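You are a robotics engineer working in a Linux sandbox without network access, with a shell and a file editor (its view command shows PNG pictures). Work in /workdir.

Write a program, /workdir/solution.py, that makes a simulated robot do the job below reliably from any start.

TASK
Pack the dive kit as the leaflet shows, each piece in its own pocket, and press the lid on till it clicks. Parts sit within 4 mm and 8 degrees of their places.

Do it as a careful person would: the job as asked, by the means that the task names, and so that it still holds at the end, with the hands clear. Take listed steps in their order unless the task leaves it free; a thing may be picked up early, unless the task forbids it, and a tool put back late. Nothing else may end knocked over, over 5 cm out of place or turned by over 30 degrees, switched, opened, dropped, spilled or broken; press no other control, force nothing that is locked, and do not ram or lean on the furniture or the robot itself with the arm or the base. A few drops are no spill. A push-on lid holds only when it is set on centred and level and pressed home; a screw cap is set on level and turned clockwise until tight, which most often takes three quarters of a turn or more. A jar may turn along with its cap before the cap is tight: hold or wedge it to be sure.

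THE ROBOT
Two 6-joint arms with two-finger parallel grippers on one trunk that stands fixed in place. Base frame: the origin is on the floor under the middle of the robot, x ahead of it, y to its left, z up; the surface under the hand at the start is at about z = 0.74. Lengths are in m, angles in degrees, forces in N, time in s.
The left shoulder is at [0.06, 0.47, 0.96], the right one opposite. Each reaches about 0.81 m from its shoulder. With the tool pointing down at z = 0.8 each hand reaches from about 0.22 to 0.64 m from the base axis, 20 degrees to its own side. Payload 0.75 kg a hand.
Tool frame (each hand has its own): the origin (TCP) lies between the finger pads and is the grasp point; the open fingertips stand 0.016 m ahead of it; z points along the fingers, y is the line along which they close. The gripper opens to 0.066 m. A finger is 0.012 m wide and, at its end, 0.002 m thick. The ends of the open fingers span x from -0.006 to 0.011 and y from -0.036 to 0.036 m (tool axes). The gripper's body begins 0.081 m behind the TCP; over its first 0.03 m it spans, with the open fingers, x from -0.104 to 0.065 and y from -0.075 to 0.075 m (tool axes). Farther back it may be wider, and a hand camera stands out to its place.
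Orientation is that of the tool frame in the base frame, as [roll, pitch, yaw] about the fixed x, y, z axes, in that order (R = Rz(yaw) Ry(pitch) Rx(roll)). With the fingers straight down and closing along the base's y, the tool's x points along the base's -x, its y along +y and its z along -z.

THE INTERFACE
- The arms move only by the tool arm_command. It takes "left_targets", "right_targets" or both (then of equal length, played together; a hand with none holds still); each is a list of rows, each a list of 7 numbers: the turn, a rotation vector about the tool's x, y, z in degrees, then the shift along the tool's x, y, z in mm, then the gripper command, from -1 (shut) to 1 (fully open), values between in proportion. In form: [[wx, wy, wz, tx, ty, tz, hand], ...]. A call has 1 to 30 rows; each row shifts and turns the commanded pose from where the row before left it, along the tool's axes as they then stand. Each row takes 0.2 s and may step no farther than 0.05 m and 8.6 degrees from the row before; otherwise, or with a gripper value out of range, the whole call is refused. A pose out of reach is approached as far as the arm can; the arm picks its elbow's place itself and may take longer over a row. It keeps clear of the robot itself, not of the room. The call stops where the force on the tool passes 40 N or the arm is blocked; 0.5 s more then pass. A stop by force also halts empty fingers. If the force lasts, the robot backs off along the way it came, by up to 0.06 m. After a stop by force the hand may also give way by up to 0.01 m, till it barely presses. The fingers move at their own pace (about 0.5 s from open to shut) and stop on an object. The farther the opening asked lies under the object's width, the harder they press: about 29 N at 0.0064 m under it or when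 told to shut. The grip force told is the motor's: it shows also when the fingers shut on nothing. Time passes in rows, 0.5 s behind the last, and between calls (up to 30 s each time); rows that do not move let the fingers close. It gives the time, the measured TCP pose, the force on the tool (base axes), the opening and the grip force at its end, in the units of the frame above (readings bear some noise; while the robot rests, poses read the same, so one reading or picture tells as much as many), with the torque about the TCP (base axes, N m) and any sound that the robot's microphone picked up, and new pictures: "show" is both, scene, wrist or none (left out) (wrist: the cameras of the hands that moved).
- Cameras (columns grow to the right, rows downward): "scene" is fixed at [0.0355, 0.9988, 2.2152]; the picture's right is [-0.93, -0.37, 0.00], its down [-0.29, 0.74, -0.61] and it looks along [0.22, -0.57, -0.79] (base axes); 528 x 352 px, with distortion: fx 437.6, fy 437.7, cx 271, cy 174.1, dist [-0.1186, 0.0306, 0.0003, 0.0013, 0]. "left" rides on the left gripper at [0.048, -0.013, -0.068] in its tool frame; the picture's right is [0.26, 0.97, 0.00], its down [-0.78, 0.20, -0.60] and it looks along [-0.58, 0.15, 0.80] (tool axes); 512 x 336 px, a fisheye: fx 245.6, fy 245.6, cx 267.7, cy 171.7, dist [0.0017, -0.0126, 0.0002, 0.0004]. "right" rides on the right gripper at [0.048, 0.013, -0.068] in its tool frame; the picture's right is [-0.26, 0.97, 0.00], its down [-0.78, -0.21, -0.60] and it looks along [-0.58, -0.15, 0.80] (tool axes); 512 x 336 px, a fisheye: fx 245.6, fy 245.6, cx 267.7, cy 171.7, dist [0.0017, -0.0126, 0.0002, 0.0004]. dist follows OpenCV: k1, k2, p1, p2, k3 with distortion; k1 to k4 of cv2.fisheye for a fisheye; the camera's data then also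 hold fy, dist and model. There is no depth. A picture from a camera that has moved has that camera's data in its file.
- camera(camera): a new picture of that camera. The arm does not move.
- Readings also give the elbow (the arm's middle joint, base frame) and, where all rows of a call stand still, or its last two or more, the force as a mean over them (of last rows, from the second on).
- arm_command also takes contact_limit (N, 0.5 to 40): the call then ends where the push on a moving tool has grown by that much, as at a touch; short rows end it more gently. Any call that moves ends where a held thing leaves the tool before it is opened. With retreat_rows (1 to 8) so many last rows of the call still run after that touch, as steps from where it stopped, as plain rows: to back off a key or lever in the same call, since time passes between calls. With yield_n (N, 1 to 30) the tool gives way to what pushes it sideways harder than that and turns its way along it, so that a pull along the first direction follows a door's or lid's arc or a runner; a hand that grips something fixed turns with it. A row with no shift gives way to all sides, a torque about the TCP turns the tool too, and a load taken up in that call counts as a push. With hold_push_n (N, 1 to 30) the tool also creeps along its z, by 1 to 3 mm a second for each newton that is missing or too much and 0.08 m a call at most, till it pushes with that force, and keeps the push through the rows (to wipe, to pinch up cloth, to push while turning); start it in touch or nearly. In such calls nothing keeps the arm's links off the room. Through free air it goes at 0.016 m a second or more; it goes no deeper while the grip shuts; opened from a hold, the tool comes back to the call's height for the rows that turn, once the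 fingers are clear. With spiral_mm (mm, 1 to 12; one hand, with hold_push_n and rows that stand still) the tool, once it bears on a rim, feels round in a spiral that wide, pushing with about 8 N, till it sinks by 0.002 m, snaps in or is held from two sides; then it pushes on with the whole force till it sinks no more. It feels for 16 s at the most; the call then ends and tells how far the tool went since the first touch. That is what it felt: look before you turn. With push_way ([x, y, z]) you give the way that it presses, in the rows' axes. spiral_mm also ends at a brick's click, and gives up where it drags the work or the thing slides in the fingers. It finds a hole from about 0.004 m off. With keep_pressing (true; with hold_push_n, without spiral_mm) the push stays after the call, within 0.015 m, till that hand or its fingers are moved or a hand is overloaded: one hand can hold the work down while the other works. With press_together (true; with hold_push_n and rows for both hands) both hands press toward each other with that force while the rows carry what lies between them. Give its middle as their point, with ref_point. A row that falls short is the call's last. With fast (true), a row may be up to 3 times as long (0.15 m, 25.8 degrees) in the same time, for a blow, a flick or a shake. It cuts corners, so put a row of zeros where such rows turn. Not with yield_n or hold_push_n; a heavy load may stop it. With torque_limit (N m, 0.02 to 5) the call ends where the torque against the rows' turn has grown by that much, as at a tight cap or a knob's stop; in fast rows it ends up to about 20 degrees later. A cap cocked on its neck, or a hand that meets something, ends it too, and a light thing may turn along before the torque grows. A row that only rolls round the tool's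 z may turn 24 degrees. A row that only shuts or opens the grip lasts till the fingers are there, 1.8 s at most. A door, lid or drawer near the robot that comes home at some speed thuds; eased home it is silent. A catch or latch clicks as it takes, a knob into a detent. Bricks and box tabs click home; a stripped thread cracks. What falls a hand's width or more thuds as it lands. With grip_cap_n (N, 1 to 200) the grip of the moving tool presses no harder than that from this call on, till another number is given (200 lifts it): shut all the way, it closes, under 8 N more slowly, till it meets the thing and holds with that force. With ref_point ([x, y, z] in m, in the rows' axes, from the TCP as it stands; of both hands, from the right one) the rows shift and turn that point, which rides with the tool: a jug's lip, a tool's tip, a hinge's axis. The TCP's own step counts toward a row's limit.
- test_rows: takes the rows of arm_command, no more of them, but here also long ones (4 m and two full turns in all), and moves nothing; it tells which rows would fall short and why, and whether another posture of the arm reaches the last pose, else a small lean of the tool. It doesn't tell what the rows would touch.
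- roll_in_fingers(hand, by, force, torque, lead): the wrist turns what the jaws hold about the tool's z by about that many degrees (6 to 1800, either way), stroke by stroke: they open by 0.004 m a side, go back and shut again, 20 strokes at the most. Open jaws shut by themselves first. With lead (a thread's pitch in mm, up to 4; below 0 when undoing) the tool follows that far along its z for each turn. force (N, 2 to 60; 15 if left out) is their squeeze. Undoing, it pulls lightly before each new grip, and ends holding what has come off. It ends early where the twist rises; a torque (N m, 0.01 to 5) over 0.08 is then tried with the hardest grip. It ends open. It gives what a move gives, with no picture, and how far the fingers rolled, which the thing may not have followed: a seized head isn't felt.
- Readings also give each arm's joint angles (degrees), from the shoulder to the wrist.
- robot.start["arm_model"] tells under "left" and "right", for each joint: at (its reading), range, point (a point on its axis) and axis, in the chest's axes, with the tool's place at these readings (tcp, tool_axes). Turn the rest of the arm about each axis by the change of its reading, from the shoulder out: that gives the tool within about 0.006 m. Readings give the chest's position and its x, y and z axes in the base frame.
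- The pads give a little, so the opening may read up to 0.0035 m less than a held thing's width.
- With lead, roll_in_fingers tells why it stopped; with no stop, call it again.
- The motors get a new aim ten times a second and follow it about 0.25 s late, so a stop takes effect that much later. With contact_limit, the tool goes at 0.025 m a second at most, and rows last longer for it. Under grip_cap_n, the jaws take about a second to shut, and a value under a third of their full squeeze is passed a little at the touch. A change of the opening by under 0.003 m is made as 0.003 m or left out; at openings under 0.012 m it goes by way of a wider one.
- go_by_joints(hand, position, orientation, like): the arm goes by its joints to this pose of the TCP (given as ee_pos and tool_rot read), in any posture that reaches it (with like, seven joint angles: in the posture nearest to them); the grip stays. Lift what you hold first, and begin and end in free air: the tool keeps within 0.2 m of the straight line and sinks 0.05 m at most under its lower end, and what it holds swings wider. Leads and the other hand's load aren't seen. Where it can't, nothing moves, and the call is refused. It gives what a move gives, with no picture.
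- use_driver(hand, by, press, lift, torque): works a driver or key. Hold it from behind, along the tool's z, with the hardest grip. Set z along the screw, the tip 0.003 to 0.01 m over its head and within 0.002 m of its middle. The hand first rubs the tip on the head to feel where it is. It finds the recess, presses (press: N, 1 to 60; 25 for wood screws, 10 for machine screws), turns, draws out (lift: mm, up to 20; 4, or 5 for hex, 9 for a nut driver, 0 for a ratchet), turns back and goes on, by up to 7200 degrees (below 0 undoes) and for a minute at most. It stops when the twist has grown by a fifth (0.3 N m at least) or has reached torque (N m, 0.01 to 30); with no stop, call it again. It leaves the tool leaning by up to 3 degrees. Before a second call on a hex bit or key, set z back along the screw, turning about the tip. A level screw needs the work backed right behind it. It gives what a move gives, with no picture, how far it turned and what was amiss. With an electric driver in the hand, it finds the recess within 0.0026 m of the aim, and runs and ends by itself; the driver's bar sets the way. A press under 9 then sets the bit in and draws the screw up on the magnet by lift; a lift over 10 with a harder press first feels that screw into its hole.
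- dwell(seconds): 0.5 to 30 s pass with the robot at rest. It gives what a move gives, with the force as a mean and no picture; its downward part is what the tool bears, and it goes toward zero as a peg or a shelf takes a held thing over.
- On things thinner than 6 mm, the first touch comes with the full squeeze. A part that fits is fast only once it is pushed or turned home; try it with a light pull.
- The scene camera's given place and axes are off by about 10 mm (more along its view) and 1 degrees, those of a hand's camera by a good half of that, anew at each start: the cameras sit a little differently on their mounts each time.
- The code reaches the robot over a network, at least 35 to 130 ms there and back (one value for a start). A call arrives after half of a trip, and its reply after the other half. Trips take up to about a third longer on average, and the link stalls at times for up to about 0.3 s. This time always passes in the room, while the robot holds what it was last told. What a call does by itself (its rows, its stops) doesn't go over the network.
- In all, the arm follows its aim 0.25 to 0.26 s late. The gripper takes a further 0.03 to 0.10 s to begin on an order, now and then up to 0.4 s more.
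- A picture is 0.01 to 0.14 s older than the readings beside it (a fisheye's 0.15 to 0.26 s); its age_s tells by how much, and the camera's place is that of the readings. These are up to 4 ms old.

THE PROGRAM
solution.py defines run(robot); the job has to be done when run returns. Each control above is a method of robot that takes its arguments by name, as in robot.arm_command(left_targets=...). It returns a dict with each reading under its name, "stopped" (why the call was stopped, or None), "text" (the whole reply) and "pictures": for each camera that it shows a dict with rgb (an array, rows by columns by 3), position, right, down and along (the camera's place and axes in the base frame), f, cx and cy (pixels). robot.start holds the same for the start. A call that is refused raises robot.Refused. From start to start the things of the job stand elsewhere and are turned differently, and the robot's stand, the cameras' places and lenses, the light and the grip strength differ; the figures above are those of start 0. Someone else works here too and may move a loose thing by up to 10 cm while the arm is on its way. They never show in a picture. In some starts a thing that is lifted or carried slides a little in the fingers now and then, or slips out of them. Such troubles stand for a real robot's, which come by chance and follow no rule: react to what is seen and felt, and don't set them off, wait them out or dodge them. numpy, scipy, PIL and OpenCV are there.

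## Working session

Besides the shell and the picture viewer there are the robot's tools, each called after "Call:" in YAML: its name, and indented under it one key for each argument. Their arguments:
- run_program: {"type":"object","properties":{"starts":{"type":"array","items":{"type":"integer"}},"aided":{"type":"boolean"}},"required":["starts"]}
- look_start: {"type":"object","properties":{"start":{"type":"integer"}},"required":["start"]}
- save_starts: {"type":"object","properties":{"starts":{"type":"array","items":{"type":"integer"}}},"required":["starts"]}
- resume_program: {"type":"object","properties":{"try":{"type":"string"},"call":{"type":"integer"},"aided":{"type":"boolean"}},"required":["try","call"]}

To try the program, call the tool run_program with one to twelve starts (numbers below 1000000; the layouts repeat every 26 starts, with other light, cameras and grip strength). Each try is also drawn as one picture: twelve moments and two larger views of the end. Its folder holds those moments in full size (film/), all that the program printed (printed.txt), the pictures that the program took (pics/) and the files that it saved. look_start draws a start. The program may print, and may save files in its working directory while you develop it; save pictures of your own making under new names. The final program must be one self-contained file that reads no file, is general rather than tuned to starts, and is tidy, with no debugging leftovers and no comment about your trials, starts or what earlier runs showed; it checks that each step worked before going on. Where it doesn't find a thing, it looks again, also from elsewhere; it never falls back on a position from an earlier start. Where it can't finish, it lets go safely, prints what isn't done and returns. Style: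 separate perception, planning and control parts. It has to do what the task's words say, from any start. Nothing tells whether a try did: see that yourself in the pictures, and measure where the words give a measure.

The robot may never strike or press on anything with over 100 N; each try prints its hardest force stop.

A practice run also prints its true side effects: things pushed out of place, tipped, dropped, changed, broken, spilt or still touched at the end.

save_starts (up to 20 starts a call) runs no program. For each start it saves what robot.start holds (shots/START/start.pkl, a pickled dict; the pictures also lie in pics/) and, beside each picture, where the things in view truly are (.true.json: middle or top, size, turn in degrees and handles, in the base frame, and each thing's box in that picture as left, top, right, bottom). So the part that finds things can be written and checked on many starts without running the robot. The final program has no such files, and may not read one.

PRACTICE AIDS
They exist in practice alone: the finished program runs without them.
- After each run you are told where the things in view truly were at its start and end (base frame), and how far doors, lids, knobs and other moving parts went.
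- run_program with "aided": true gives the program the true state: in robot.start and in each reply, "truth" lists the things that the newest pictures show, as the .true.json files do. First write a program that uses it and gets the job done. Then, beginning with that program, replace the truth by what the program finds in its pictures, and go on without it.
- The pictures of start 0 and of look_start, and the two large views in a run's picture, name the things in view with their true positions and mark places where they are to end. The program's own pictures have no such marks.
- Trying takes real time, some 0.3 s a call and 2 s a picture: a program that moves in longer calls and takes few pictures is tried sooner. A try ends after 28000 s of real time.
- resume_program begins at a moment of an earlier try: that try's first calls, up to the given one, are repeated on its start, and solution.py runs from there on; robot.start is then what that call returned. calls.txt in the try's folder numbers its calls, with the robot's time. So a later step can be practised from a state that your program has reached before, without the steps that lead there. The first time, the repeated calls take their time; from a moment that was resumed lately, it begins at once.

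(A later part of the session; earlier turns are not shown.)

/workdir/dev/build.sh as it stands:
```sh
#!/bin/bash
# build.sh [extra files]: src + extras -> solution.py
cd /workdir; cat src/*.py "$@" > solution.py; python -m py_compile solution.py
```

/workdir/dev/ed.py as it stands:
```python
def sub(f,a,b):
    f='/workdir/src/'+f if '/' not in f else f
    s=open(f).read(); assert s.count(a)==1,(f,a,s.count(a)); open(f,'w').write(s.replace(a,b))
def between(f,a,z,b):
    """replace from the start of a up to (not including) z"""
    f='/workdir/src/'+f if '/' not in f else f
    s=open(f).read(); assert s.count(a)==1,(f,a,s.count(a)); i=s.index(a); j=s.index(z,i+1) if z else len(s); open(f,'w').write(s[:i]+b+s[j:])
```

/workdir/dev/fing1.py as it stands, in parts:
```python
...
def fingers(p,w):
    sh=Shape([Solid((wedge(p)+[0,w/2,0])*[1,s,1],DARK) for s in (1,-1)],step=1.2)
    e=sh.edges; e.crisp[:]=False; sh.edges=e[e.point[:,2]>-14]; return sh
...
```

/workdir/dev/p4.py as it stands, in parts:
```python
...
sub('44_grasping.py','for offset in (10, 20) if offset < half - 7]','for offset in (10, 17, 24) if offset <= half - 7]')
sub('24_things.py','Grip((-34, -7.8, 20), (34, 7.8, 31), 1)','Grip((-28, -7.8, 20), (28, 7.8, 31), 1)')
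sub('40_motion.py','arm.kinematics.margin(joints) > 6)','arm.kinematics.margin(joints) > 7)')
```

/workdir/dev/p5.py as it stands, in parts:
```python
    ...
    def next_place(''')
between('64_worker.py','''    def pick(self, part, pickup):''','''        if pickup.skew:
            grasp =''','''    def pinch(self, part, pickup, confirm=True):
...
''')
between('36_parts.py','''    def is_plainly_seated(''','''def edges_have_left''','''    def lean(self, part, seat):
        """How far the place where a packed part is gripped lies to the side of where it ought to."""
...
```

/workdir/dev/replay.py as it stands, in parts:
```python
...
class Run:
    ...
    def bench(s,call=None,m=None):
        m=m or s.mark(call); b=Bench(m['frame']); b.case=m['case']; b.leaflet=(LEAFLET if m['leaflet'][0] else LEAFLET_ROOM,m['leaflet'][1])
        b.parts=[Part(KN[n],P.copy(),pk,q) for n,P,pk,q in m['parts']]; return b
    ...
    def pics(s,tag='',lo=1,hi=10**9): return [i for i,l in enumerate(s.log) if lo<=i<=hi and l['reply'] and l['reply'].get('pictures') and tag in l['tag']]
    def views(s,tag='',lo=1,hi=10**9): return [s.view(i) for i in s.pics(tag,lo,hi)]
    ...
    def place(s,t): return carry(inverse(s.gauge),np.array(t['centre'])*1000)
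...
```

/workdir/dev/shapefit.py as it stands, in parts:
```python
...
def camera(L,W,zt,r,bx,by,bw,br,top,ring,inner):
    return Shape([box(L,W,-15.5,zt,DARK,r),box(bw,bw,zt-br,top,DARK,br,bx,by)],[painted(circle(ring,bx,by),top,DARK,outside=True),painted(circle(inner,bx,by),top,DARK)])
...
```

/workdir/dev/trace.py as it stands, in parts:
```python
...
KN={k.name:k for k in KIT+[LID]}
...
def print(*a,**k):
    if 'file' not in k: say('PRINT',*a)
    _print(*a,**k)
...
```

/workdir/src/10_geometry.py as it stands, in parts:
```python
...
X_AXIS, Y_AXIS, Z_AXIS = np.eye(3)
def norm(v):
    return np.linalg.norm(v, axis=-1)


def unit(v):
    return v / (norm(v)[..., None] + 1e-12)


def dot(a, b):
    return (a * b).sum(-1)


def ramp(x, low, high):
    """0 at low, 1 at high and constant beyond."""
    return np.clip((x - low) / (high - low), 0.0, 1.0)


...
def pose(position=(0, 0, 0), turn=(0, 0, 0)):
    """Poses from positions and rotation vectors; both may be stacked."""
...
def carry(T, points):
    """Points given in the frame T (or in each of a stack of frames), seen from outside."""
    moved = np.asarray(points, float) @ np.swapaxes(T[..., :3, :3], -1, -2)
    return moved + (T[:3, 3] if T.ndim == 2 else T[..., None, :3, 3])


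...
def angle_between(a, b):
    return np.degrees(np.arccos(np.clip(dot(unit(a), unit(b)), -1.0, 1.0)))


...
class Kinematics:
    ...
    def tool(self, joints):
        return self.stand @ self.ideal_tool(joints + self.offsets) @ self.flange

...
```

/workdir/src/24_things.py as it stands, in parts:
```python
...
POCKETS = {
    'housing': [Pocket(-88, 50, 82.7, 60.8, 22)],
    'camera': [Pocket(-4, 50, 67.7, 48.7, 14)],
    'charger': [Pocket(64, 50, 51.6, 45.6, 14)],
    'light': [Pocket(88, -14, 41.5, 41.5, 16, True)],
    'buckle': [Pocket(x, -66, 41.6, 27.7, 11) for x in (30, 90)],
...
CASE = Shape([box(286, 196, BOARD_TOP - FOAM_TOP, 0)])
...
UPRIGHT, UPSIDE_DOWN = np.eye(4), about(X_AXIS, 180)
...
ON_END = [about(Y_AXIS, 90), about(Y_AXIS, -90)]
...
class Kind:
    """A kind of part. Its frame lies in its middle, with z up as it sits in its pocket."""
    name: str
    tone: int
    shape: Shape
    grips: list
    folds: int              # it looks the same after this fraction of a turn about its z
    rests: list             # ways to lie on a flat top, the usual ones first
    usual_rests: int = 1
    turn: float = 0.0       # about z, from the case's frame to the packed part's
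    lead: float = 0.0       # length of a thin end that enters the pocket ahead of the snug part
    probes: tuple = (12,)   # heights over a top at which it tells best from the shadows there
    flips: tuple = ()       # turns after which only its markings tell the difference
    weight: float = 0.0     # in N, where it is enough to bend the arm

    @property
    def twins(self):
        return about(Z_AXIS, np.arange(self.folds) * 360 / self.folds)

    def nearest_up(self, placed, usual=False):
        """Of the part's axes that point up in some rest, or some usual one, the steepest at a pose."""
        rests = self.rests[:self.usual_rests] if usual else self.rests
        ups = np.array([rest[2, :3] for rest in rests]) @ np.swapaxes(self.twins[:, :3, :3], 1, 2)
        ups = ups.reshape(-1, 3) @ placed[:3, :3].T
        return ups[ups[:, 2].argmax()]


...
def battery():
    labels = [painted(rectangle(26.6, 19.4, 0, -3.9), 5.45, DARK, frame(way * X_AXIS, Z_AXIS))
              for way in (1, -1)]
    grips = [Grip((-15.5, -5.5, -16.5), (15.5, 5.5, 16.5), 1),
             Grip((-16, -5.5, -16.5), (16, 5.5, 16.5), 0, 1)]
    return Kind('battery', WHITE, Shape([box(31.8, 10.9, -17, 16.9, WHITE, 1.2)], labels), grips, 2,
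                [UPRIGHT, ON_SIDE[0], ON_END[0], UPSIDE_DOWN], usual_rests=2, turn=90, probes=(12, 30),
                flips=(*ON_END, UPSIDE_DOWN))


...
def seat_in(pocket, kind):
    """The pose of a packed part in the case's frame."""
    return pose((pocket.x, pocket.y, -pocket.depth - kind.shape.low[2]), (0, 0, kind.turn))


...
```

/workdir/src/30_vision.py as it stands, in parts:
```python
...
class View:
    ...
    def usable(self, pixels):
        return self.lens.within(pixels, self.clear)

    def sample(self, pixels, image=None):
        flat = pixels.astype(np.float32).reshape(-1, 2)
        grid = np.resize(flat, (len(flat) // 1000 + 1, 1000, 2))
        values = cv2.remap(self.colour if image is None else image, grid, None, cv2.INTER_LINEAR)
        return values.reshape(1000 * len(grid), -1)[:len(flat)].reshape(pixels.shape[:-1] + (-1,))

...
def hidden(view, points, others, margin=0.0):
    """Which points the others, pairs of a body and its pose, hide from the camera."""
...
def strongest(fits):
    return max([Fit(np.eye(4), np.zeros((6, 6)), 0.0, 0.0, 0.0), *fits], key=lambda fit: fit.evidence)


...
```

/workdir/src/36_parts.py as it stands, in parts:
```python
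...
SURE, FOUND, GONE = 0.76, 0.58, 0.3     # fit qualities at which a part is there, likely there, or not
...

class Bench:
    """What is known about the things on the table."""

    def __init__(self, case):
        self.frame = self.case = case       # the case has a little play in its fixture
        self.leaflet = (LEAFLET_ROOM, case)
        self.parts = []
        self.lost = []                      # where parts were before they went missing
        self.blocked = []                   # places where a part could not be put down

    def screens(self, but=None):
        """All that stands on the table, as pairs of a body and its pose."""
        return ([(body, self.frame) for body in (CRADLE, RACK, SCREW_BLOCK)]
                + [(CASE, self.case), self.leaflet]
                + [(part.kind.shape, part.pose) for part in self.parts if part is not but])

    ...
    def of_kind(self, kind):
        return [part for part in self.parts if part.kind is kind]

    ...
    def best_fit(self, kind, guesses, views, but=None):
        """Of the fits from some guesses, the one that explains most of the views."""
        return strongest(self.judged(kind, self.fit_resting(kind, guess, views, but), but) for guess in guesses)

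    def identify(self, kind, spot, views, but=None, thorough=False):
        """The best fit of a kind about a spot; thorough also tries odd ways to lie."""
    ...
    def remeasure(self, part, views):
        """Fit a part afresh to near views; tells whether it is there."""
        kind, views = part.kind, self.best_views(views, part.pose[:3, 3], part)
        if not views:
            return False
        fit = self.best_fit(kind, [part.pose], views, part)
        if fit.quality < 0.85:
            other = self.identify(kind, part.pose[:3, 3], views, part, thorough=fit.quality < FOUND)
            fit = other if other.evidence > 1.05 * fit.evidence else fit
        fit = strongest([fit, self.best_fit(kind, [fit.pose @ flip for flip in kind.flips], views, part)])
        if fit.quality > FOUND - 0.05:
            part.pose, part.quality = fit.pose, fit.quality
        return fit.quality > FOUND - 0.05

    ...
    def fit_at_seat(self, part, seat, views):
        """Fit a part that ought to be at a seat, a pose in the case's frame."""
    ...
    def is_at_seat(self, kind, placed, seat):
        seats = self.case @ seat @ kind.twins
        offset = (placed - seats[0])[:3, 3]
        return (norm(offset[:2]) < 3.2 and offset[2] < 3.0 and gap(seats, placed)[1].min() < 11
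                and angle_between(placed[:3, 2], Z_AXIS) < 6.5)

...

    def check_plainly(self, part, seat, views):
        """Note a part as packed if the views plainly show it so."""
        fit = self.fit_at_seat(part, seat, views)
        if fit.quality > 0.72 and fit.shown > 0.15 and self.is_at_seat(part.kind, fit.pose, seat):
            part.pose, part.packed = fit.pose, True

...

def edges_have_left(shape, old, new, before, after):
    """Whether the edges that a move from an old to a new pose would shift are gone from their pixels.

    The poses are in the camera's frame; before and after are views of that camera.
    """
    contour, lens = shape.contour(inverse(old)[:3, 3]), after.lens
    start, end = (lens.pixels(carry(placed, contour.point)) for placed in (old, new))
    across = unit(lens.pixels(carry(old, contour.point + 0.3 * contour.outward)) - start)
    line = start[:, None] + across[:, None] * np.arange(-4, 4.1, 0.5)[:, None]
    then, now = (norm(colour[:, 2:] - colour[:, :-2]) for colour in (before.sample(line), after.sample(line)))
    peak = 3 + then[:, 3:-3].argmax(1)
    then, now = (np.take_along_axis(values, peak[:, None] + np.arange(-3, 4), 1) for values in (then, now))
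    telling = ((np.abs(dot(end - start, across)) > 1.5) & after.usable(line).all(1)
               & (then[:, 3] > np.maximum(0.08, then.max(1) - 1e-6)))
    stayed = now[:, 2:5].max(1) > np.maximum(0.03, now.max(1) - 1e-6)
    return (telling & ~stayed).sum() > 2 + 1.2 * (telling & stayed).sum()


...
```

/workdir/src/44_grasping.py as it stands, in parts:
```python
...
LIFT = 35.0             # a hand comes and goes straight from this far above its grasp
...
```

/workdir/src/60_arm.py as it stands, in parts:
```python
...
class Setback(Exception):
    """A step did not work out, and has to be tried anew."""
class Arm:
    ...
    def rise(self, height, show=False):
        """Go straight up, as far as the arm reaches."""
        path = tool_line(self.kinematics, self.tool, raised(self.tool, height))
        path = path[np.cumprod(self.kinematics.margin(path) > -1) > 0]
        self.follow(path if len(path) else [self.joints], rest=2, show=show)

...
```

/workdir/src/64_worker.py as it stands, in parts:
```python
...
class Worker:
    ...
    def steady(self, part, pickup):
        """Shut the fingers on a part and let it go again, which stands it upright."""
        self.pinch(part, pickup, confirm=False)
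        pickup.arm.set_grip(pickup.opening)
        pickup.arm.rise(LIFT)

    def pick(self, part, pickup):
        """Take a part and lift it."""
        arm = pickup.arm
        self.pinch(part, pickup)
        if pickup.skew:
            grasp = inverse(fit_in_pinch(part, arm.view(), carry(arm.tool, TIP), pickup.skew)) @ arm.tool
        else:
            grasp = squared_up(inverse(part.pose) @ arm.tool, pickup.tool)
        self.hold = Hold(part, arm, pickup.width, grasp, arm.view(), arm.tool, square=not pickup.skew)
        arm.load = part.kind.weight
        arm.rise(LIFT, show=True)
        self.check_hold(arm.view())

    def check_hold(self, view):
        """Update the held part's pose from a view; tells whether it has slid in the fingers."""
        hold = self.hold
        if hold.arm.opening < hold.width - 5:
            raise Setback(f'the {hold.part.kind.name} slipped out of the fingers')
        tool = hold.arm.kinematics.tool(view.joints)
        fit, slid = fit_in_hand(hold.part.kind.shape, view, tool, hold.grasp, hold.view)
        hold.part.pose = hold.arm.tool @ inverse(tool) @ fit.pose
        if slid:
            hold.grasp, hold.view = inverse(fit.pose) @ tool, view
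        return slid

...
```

View /workdir/view/w6.png

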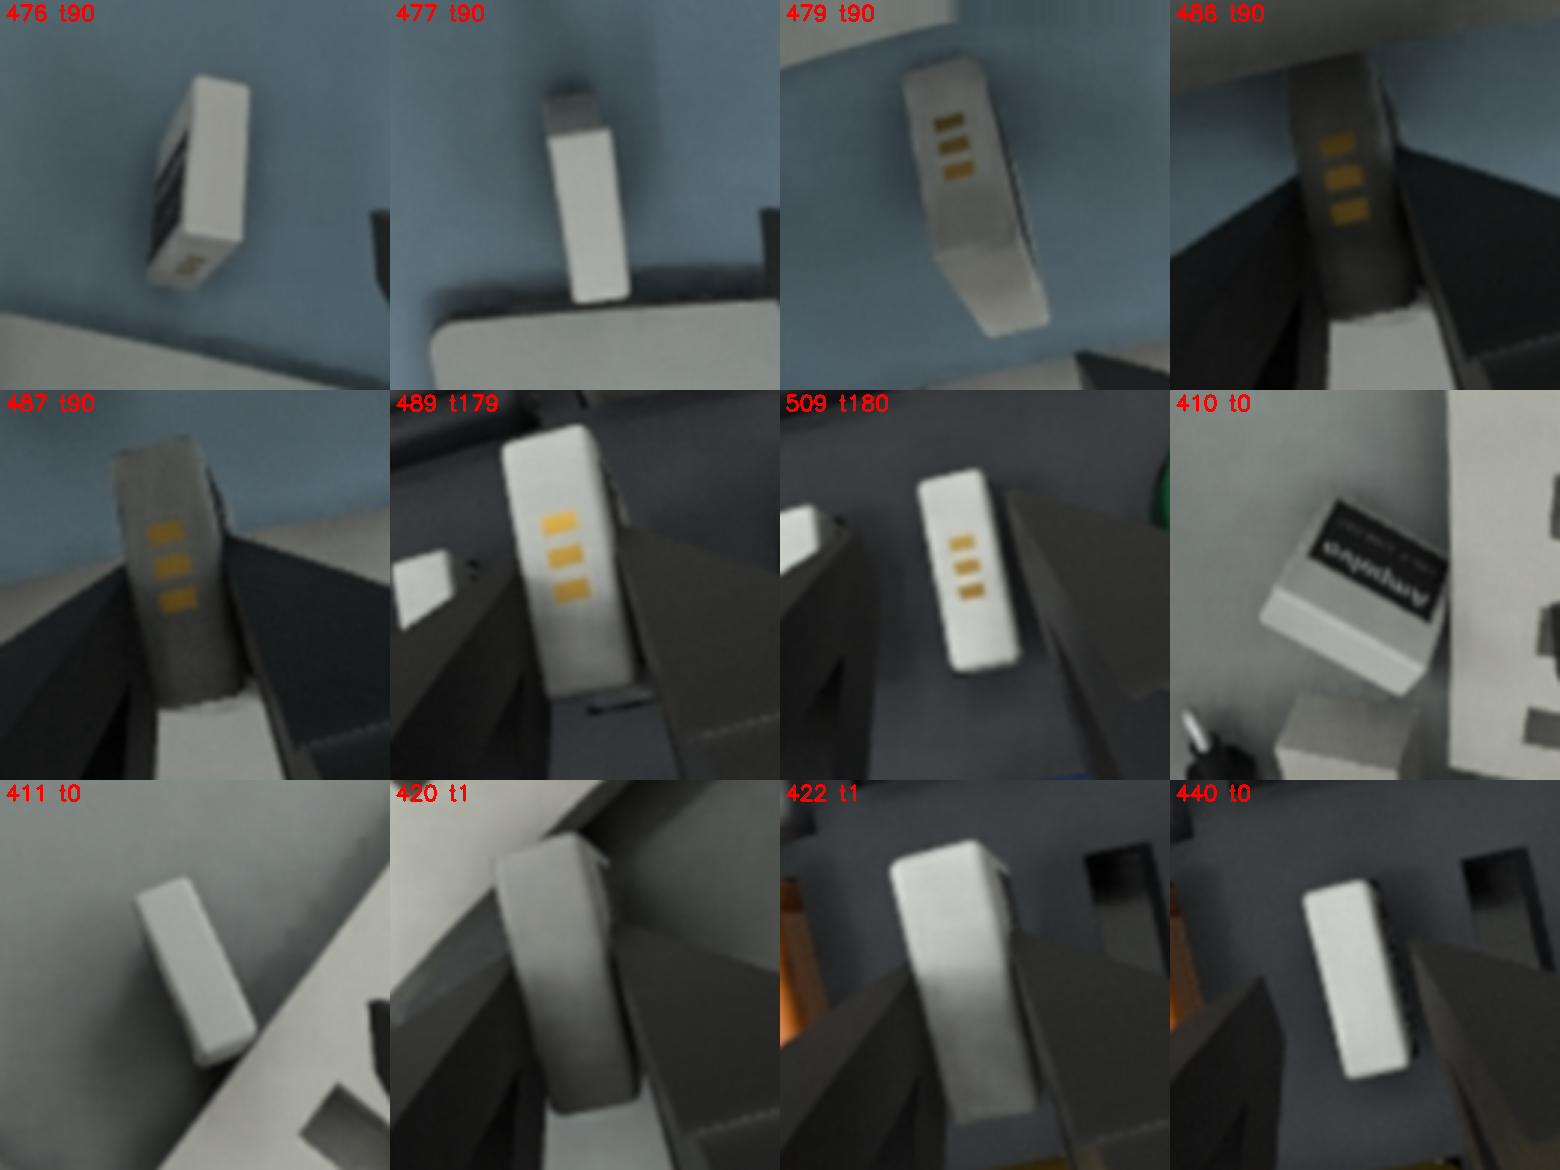

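```bash
cd /workdir/dev; cat ed.py; cat > p6.py <<'EOF'
from ed import *
sub('24_things',"""    flips: tuple = ()       # turns after which only its markings tell the difference
""","""    flips: tuple = ()       # turns after which only its markings tell the difference
    contacts: float = 0.0   # length of a row of gold contacts along the middle of its underside
""")
sub('24_things',"flips=(*ON_END, UPSIDE_DOWN))","flips=(*ON_END, UPSIDE_DOWN), contacts=10)")
sub('36_parts','''class Bench:
    """What is known''','''def contacts_seen(kind, placed, views, others):
    """Whether the views show gold contacts where a pose puts them: from -1, plainly not, to 1."""
    along = kind.contacts * np.append((-1.1, 1.1), np.linspace(-0.5, 0.5, 11))
    points = carry(placed, [(x, 0, kind.shape.low[2]) for x in along])
    votes = voters = 0.0
    for view in views if kind.contacts else ():
        pixels = view.pixels(points)
        shown = view.usable(pixels) & ~hidden(view, points, others)
        if shown[:2].any() and shown[2:].mean() > 0.6:
            red, _, blue = view.sample(pixels).T
            warmth = (red - blue) / (red + blue + 0.05)
            excess = warmth[2:][shown[2:]].mean() - warmth[:2][shown[:2]].mean()
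            facing = ramp(dot(unit(points.mean(0) - view.camera[:3, 3]), placed[:3, 2]), 0.15, 0.45)
            votes += facing * (2 * ramp(excess, 0.02, 0.09) - 1)
            voters += facing
    return votes / (voters + 0.3)


class Bench:
    """What is known''')
sub('36_parts',"""        fit = strongest([fit, self.best_fit(kind, [fit.pose @ flip for flip in kind.flips], views, part)])
""","""        fits = [fit] + [self.best_fit(kind, [fit.pose @ flip], views, part) for flip in kind.flips]
        fit = max(fits, key=lambda fit: fit.evidence + 0.2 * fit.support * contacts_seen(
            kind, fit.pose, views, self.screens(part)))
""")
between('36_parts',"    def check_plainly(","def edges_have_left",'''    def note_pose(self, part, seat, placed, views):
        """Take over a part's pose at its seat, turned over if contacts show on top."""
        if contacts_seen(part.kind, placed @ UPSIDE_DOWN, views, self.screens(part)) > 0.2:
            placed = placed @ UPSIDE_DOWN
        part.pose, part.packed = placed, self.is_at_seat(part.kind, placed, seat)

    def check_plainly(self, part, seat, views):
        """Note a part as packed if the views plainly show it so."""
        fit = self.fit_at_seat(part, seat, views)
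        if fit.quality > 0.72 and fit.shown > 0.15 and self.is_at_seat(part.kind, fit.pose, seat):
            self.note_pose(part, seat, fit.pose, views)

    def settle_doubt(self, part, seat, views):
        """Weigh a part's seat against other ways to lie there, and note whether it is packed."""
        fit = self.fit_at_seat(part, seat, views)
        other = self.identify(part.kind, fit.pose[:3, 3], views, part, thorough=fit.quality < 0.45)
        if other.quality > max(FOUND, fit.quality + 0.05) and other.evidence > 1.2 * fit.evidence:
            fit = other
        self.note_pose(part, seat, fit.pose, views)
        part.packed &= fit.quality > GONE


''')
between('64_worker',"        arm.rise(LIFT, show=True)\n        self.check_hold(arm.view())","        tool = hold.arm.kinematics.tool(view.joints)",'''        arm.rise(LIFT)
        self.check_grip()

    def check_grip(self):
        if self.hold.arm.opening < self.hold.width - 5:
            raise Setback(f'the {self.hold.part.kind.name} slipped out of the fingers')

    def check_hold(self, view):
        """Update the held part's pose from a view; tells whether it has slid in the fingers."""
        self.check_grip()
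        hold = self.hold
''')
EOF
python p6.py; cd ..; dev/build.sh dev/trace.py; sed -n '/def pick/,/def bring_over/p' src/64_worker.py; sed -n '/def note_pose/,/^def edges_have/p' src/36_parts.py | tail -12; cat dev/data.py | head -30
```

```text
def sub(f,a,b):
    f='/workdir/src/'+f if '/' not in f else f
    s=open(f).read(); assert s.count(a)==1,(f,a,s.count(a)); open(f,'w').write(s.replace(a,b))
def between(f,a,z,b):
    """replace from the start of a up to (not including) z"""
    f='/workdir/src/'+f if '/' not in f else f
    s=open(f).read(); assert s.count(a)==1,(f,a,s.count(a)); i=s.index(a); j=s.index(z,i+1) if z else len(s); open(f,'w').write(s[:i]+b+s[j:])
    def pick(self, part, pickup):
        """Take a part and lift it."""
        arm = pickup.arm
        self.pinch(part, pickup)
        if pickup.skew:
            grasp = inverse(fit_in_pinch(part, arm.view(), carry(arm.tool, TIP), pickup.skew)) @ arm.tool
        else:
            grasp = squared_up(inverse(part.pose) @ arm.tool, pickup.tool)
        self.hold = Hold(part, arm, pickup.width, grasp, arm.view(), arm.tool, square=not pickup.skew)
        arm.load = part.kind.weight
        arm.rise(LIFT, show=True)
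        self.check_hold(arm.view())

    def check_hold(self, view):
        """Update the held part's pose from a view; tells whether it has slid in the fingers."""
        hold = self.hold
        if hold.arm.opening < hold.width - 5:
            raise Setback(f'the {hold.part.kind.name} slipped out of the fingers')
        tool = hold.arm.kinematics.tool(view.joints)
        fit, slid = fit_in_hand(hold.part.kind.shape, view, tool, hold.grasp, hold.view)
        hold.part.pose = hold.arm.tool @ inverse(tool) @ fit.pose
        if slid:
            hold.grasp, hold.view = inverse(fit.pose) @ tool, view
        return slid

    def bring_over(self, target):
import sys; sys.path.insert(0,'/workdir/dev')
from lib import *
class FakeRobot:
    def __init__(s,start): s.start=start
def load(run,verbose=True):
    """returns log, calibrated arms, case pose (gauge = truth), and a function giving the view of a log entry"""
    log=pickle.load(open(f'/workdir/runs/{run}/log.pkl','rb')); st=log[0]['reply']; arms={h:Arm(FakeRobot(st),h) for h in ('left','right')}
    red=np.array([t for t in st['truth'] if t['name']=='red filter'][0]['centre'])*1000; case=pose((red[0]+10,red[1]+240,FOAM_TOP),(0,0,-90))
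    def pics(tag,h): return [l for l in log[1:] if l['tag'].startswith(tag) and h in l['reply'].get('pictures',{})]
    def view(l,h): arms[h].read(l['reply']); return arms[h].view()
    for h,a in arms.items():
        nom=a.mount; q=0; a.mount=find_mount(a.lens,a.mount,[(l['reply']['pictures'][h]['rgb'],l['reply'][h+'_gripper_width']*1000) for l in pics('finger',h)])
        Q=[]
        for l in pics('case',h):
            v=view(l,h); f=acquire_case(v,case); Q.append(f.quality)
            if f.quality>0.6: a.sightings.append(Sighting(v,f))
        if verbose: print(h,'mount',twist_between(nom,a.mount),round(q,2),'case',np.array(Q))
    _,m=calibrate(list(arms.values()),case)
    if verbose: print('misfit',m); [print(h,a.kinematics.offsets,twist_between(pose(a.kinematics.shoulder),a.kinematics.stand@pose(a.kinematics.shoulder)),twist_between(np.eye(4),a.kinematics.flange)) for h,a in arms.items()]
    return log,arms,case,pics,view
def topview(v,z,x0=250,x1=850,y0=-750,y1=100,cell=1.0):
    X,Y=np.meshgrid(np.arange(x1,x0,-cell),np.arange(y1,y0,-cell),indexing='ij'); px=v.pixels(np.dstack([X,Y,0*X+z]).reshape(-1,3)).reshape(X.shape+(2,))
    im=cv2.remap(bgr(v),px.astype(np.float32),None,cv2.INTER_CUBIC); im[~v.usable(px)]=0
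    for x in range(-1000,1000,50):
        r=int((x1-x)/cell); c=int((y1-x)/cell); cv2.line(im,(0,r),(12,r),(0,255,255)); cv2.line(im,(c,0),(c,12),(0,255,255))
        cv2.putText(im,str(x),(14,r+4),0,0.35,(0,0,255)); cv2.putText(im,str(x),(c-14,24),0,0.35,(0,0,255))
    return im
def views():
    D=pickle.load(open('/workdir/dev/views.pkl','rb'))
    for d in D.values():Traceback (most recent call last):
  File "/workdir/dev/p6.py", line 2, in <module>
    sub('24_things',"""    flips: tuple = ()       # turns after which only its markings tell the difference
    ~~~^^^^^^^^^^^^^^^^^^^^^^^^^^^^^^^^^^^^^^^^^^^^^^^^^^^^^^^^^^^^^^^^^^^^^^^^^^^^^^^^^^^^^^^^^^^^^^^^^^^^^
    ""","""    flips: tuple = ()       # turns after which only its markings tell the difference
    ^^^^^^^^^^^^^^^^^^^^^^^^^^^^^^^^^^^^^^^^^^^^^^^^^^^^^^^^^^^^^^^^^^^^^^^^^^^^^^^^^^^^^^^^^^^^
        contacts: float = 0.0   # length of a row of gold contacts along the middle of its underside
        ^^^^^^^^^^^^^^^^^^^^^^^^^^^^^^^^^^^^^^^^^^^^^^^^^^^^^^^^^^^^^^^^^^^^^^^^^^^^^^^^^^^^^^^^^^^^
    """)
    ^^^^
  File "/workdir/dev/ed.py", line 3, in sub
    s=open(f).read(); assert s.count(a)==1,(f,a,s.count(a)); open(f,'w').write(s.replace(a,b))
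      ~~~~^^^
FileNotFoundError: [Errno 2] No such file or directory: '/workdir/src/24_things'
```

```bash
cd /workdir/dev; sed -i -E "s/'(24_things|36_parts|64_worker)'/'\1.py'/" p6.py; python p6.py; cd ..; dev/build.sh dev/trace.py; cd dev; cat > x2.py <<'EOF'
from replay import *
import os
k=KN['battery']; rows=[]
for d in sorted(glob.glob('/workdir/runs/0[12]*')):
    run=os.path.basename(d)
    if not os.path.exists(d+'/log.pkl') or not any(run.startswith(p) for p in sys.argv[1:]): continue
    R=Run(run)
    for m in R.marks:
        if m['label']=='seen':
            i=R.pics(hi=m['call'])[-2:]; b=R.bench(m=m); views=[R.view(j) for j in i]
            ps=[p for p in b.of_kind(k) if not p.packed and norm(views[-1].pixels(p.pose[:3,3])-(256,130))<110 and norm(views[-1].camera[:3,3]-p.pose[:3,3])<260]
            for p in ps:
                T=[t for j in i for t in R.log[j]['reply'].get('truth',[]) if 'battery' in t['name']]
                if not T: continue
                t=min(T,key=lambda t:norm(R.place(t)-p.pose[:3,3]))
                old=p.pose.copy(); sc=[contacts_seen(k,old@F,views,b.screens(p)) for F in (np.eye(4),*k.flips)]
                b.remeasure(p,views)
                print(run,m['call'],'tilt',t['tilt'],'was %.0f now %.0f turned %.0f'%(angle_between(old[:3,2],Z_AXIS),angle_between(p.pose[:3,2],Z_AXIS),angle_between(old[:3,2],p.pose[:3,2])),np.round(sc,2),'<<<' if angle_between(old[:3,2],p.pose[:3,2])>20 else '',flush=True)
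    # seat views
    S=[]
    for i in R.pics('let_go')+R.pics('check_kit'):
        b=R.bench(i+1 if 'let_go' in R.log[i]['tag'] else i); v=R.view(i)
        for t in R.log[i]['reply'].get('truth',[]):
            if 'battery' in t['name'] and norm(R.place(t)-b.case[:3,3])<70 and R.place(t)[2]<792:
                P=min((b.case@seat_in(p,k) for p in POCKETS['battery']),key=lambda P:norm(P[:3,3]-R.place(t)))
                S.append((t['tilt']>90,contacts_seen(k,P@UPSIDE_DOWN,[v],[(CASE,b.case)])))
    S=np.array(S)
    if len(S): print(run,'seated upright: n',(S[:,0]==0).sum(),'max %.2f'%S[S[:,0]==0,1].max(),'flipped',np.round(S[S[:,0]==1,1],2))
EOF
(python x2.py 019 021 023 > /tmp/a.txt 2>&1 &  python x2.py 022 024 > /tmp/b.txt 2>&1; wait); cat /tmp/a.txt /tmp/b.txt | grep -v "tilt 0 was [0-5] now [0-5] turned [0-5] \[ *-\?0\. " | cut -c1-150; cat /tmp/a.txt /tmp/b.txt | wc -l
```

```text
019_start26 seated upright: n 21 max 0.00 flipped []
019_start32 seated upright: n 15 max 0.00 flipped []
019_start35 111 tilt 90 was 90 now 90 turned 0 [0.76 0.   0.   0.  ] 
019_start35 seated upright: n 14 max 0.00 flipped []
019_start39 seated upright: n 14 max 0.00 flipped []
021_start1 seated upright: n 72 max 0.00 flipped []
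021_start3 seated upright: n 245 max 0.00 flipped []
021_start5 seated upright: n 126 max 0.00 flipped []
021_start7 seated upright: n 57 max 0.00 flipped []
023_start0 seated upright: n 54 max 0.00 flipped []
023_start2 seated upright: n 57 max 0.00 flipped []
023_start4 seated upright: n 27 max 0.00 flipped []
023_start6 seated upright: n 33 max 0.00 flipped []
023_start8 seated upright: n 27 max 0.00 flipped []
024_start10 seated upright: n 69 max 0.00 flipped []
024_start11 seated upright: n 108 max 0.00 flipped []
024_start12 seated upright: n 36 max 0.00 flipped []
024_start13 74 tilt 90 was 0 now 88 turned 88 [ 0.    0.    0.77 -0.77] <<<
024_start13 477 tilt 90 was 90 now 90 turned 180 [-0.47 -0.87  0.    0.68] <<<
024_start13 seated upright: n 39 max 0.00 flipped [ 0.77  0.   -0.1   0.77  0.    0.55  0.77  0.77  0.77  0.77  0.77  0.    0.77  0.77  0.77  0.26  0.
024_start14 seated upright: n 36 max 0.00 flipped []
024_start9 635 tilt 90 was 90 now 90 turned 0 [0.7 0.  0.  0. ] 
024_start9 656 tilt 90 was 90 now 90 turned 0 [ 0.77  0.   -0.23  0.  ] 
024_start9 seated upright: n 35 max 0.00 flipped []
141
```

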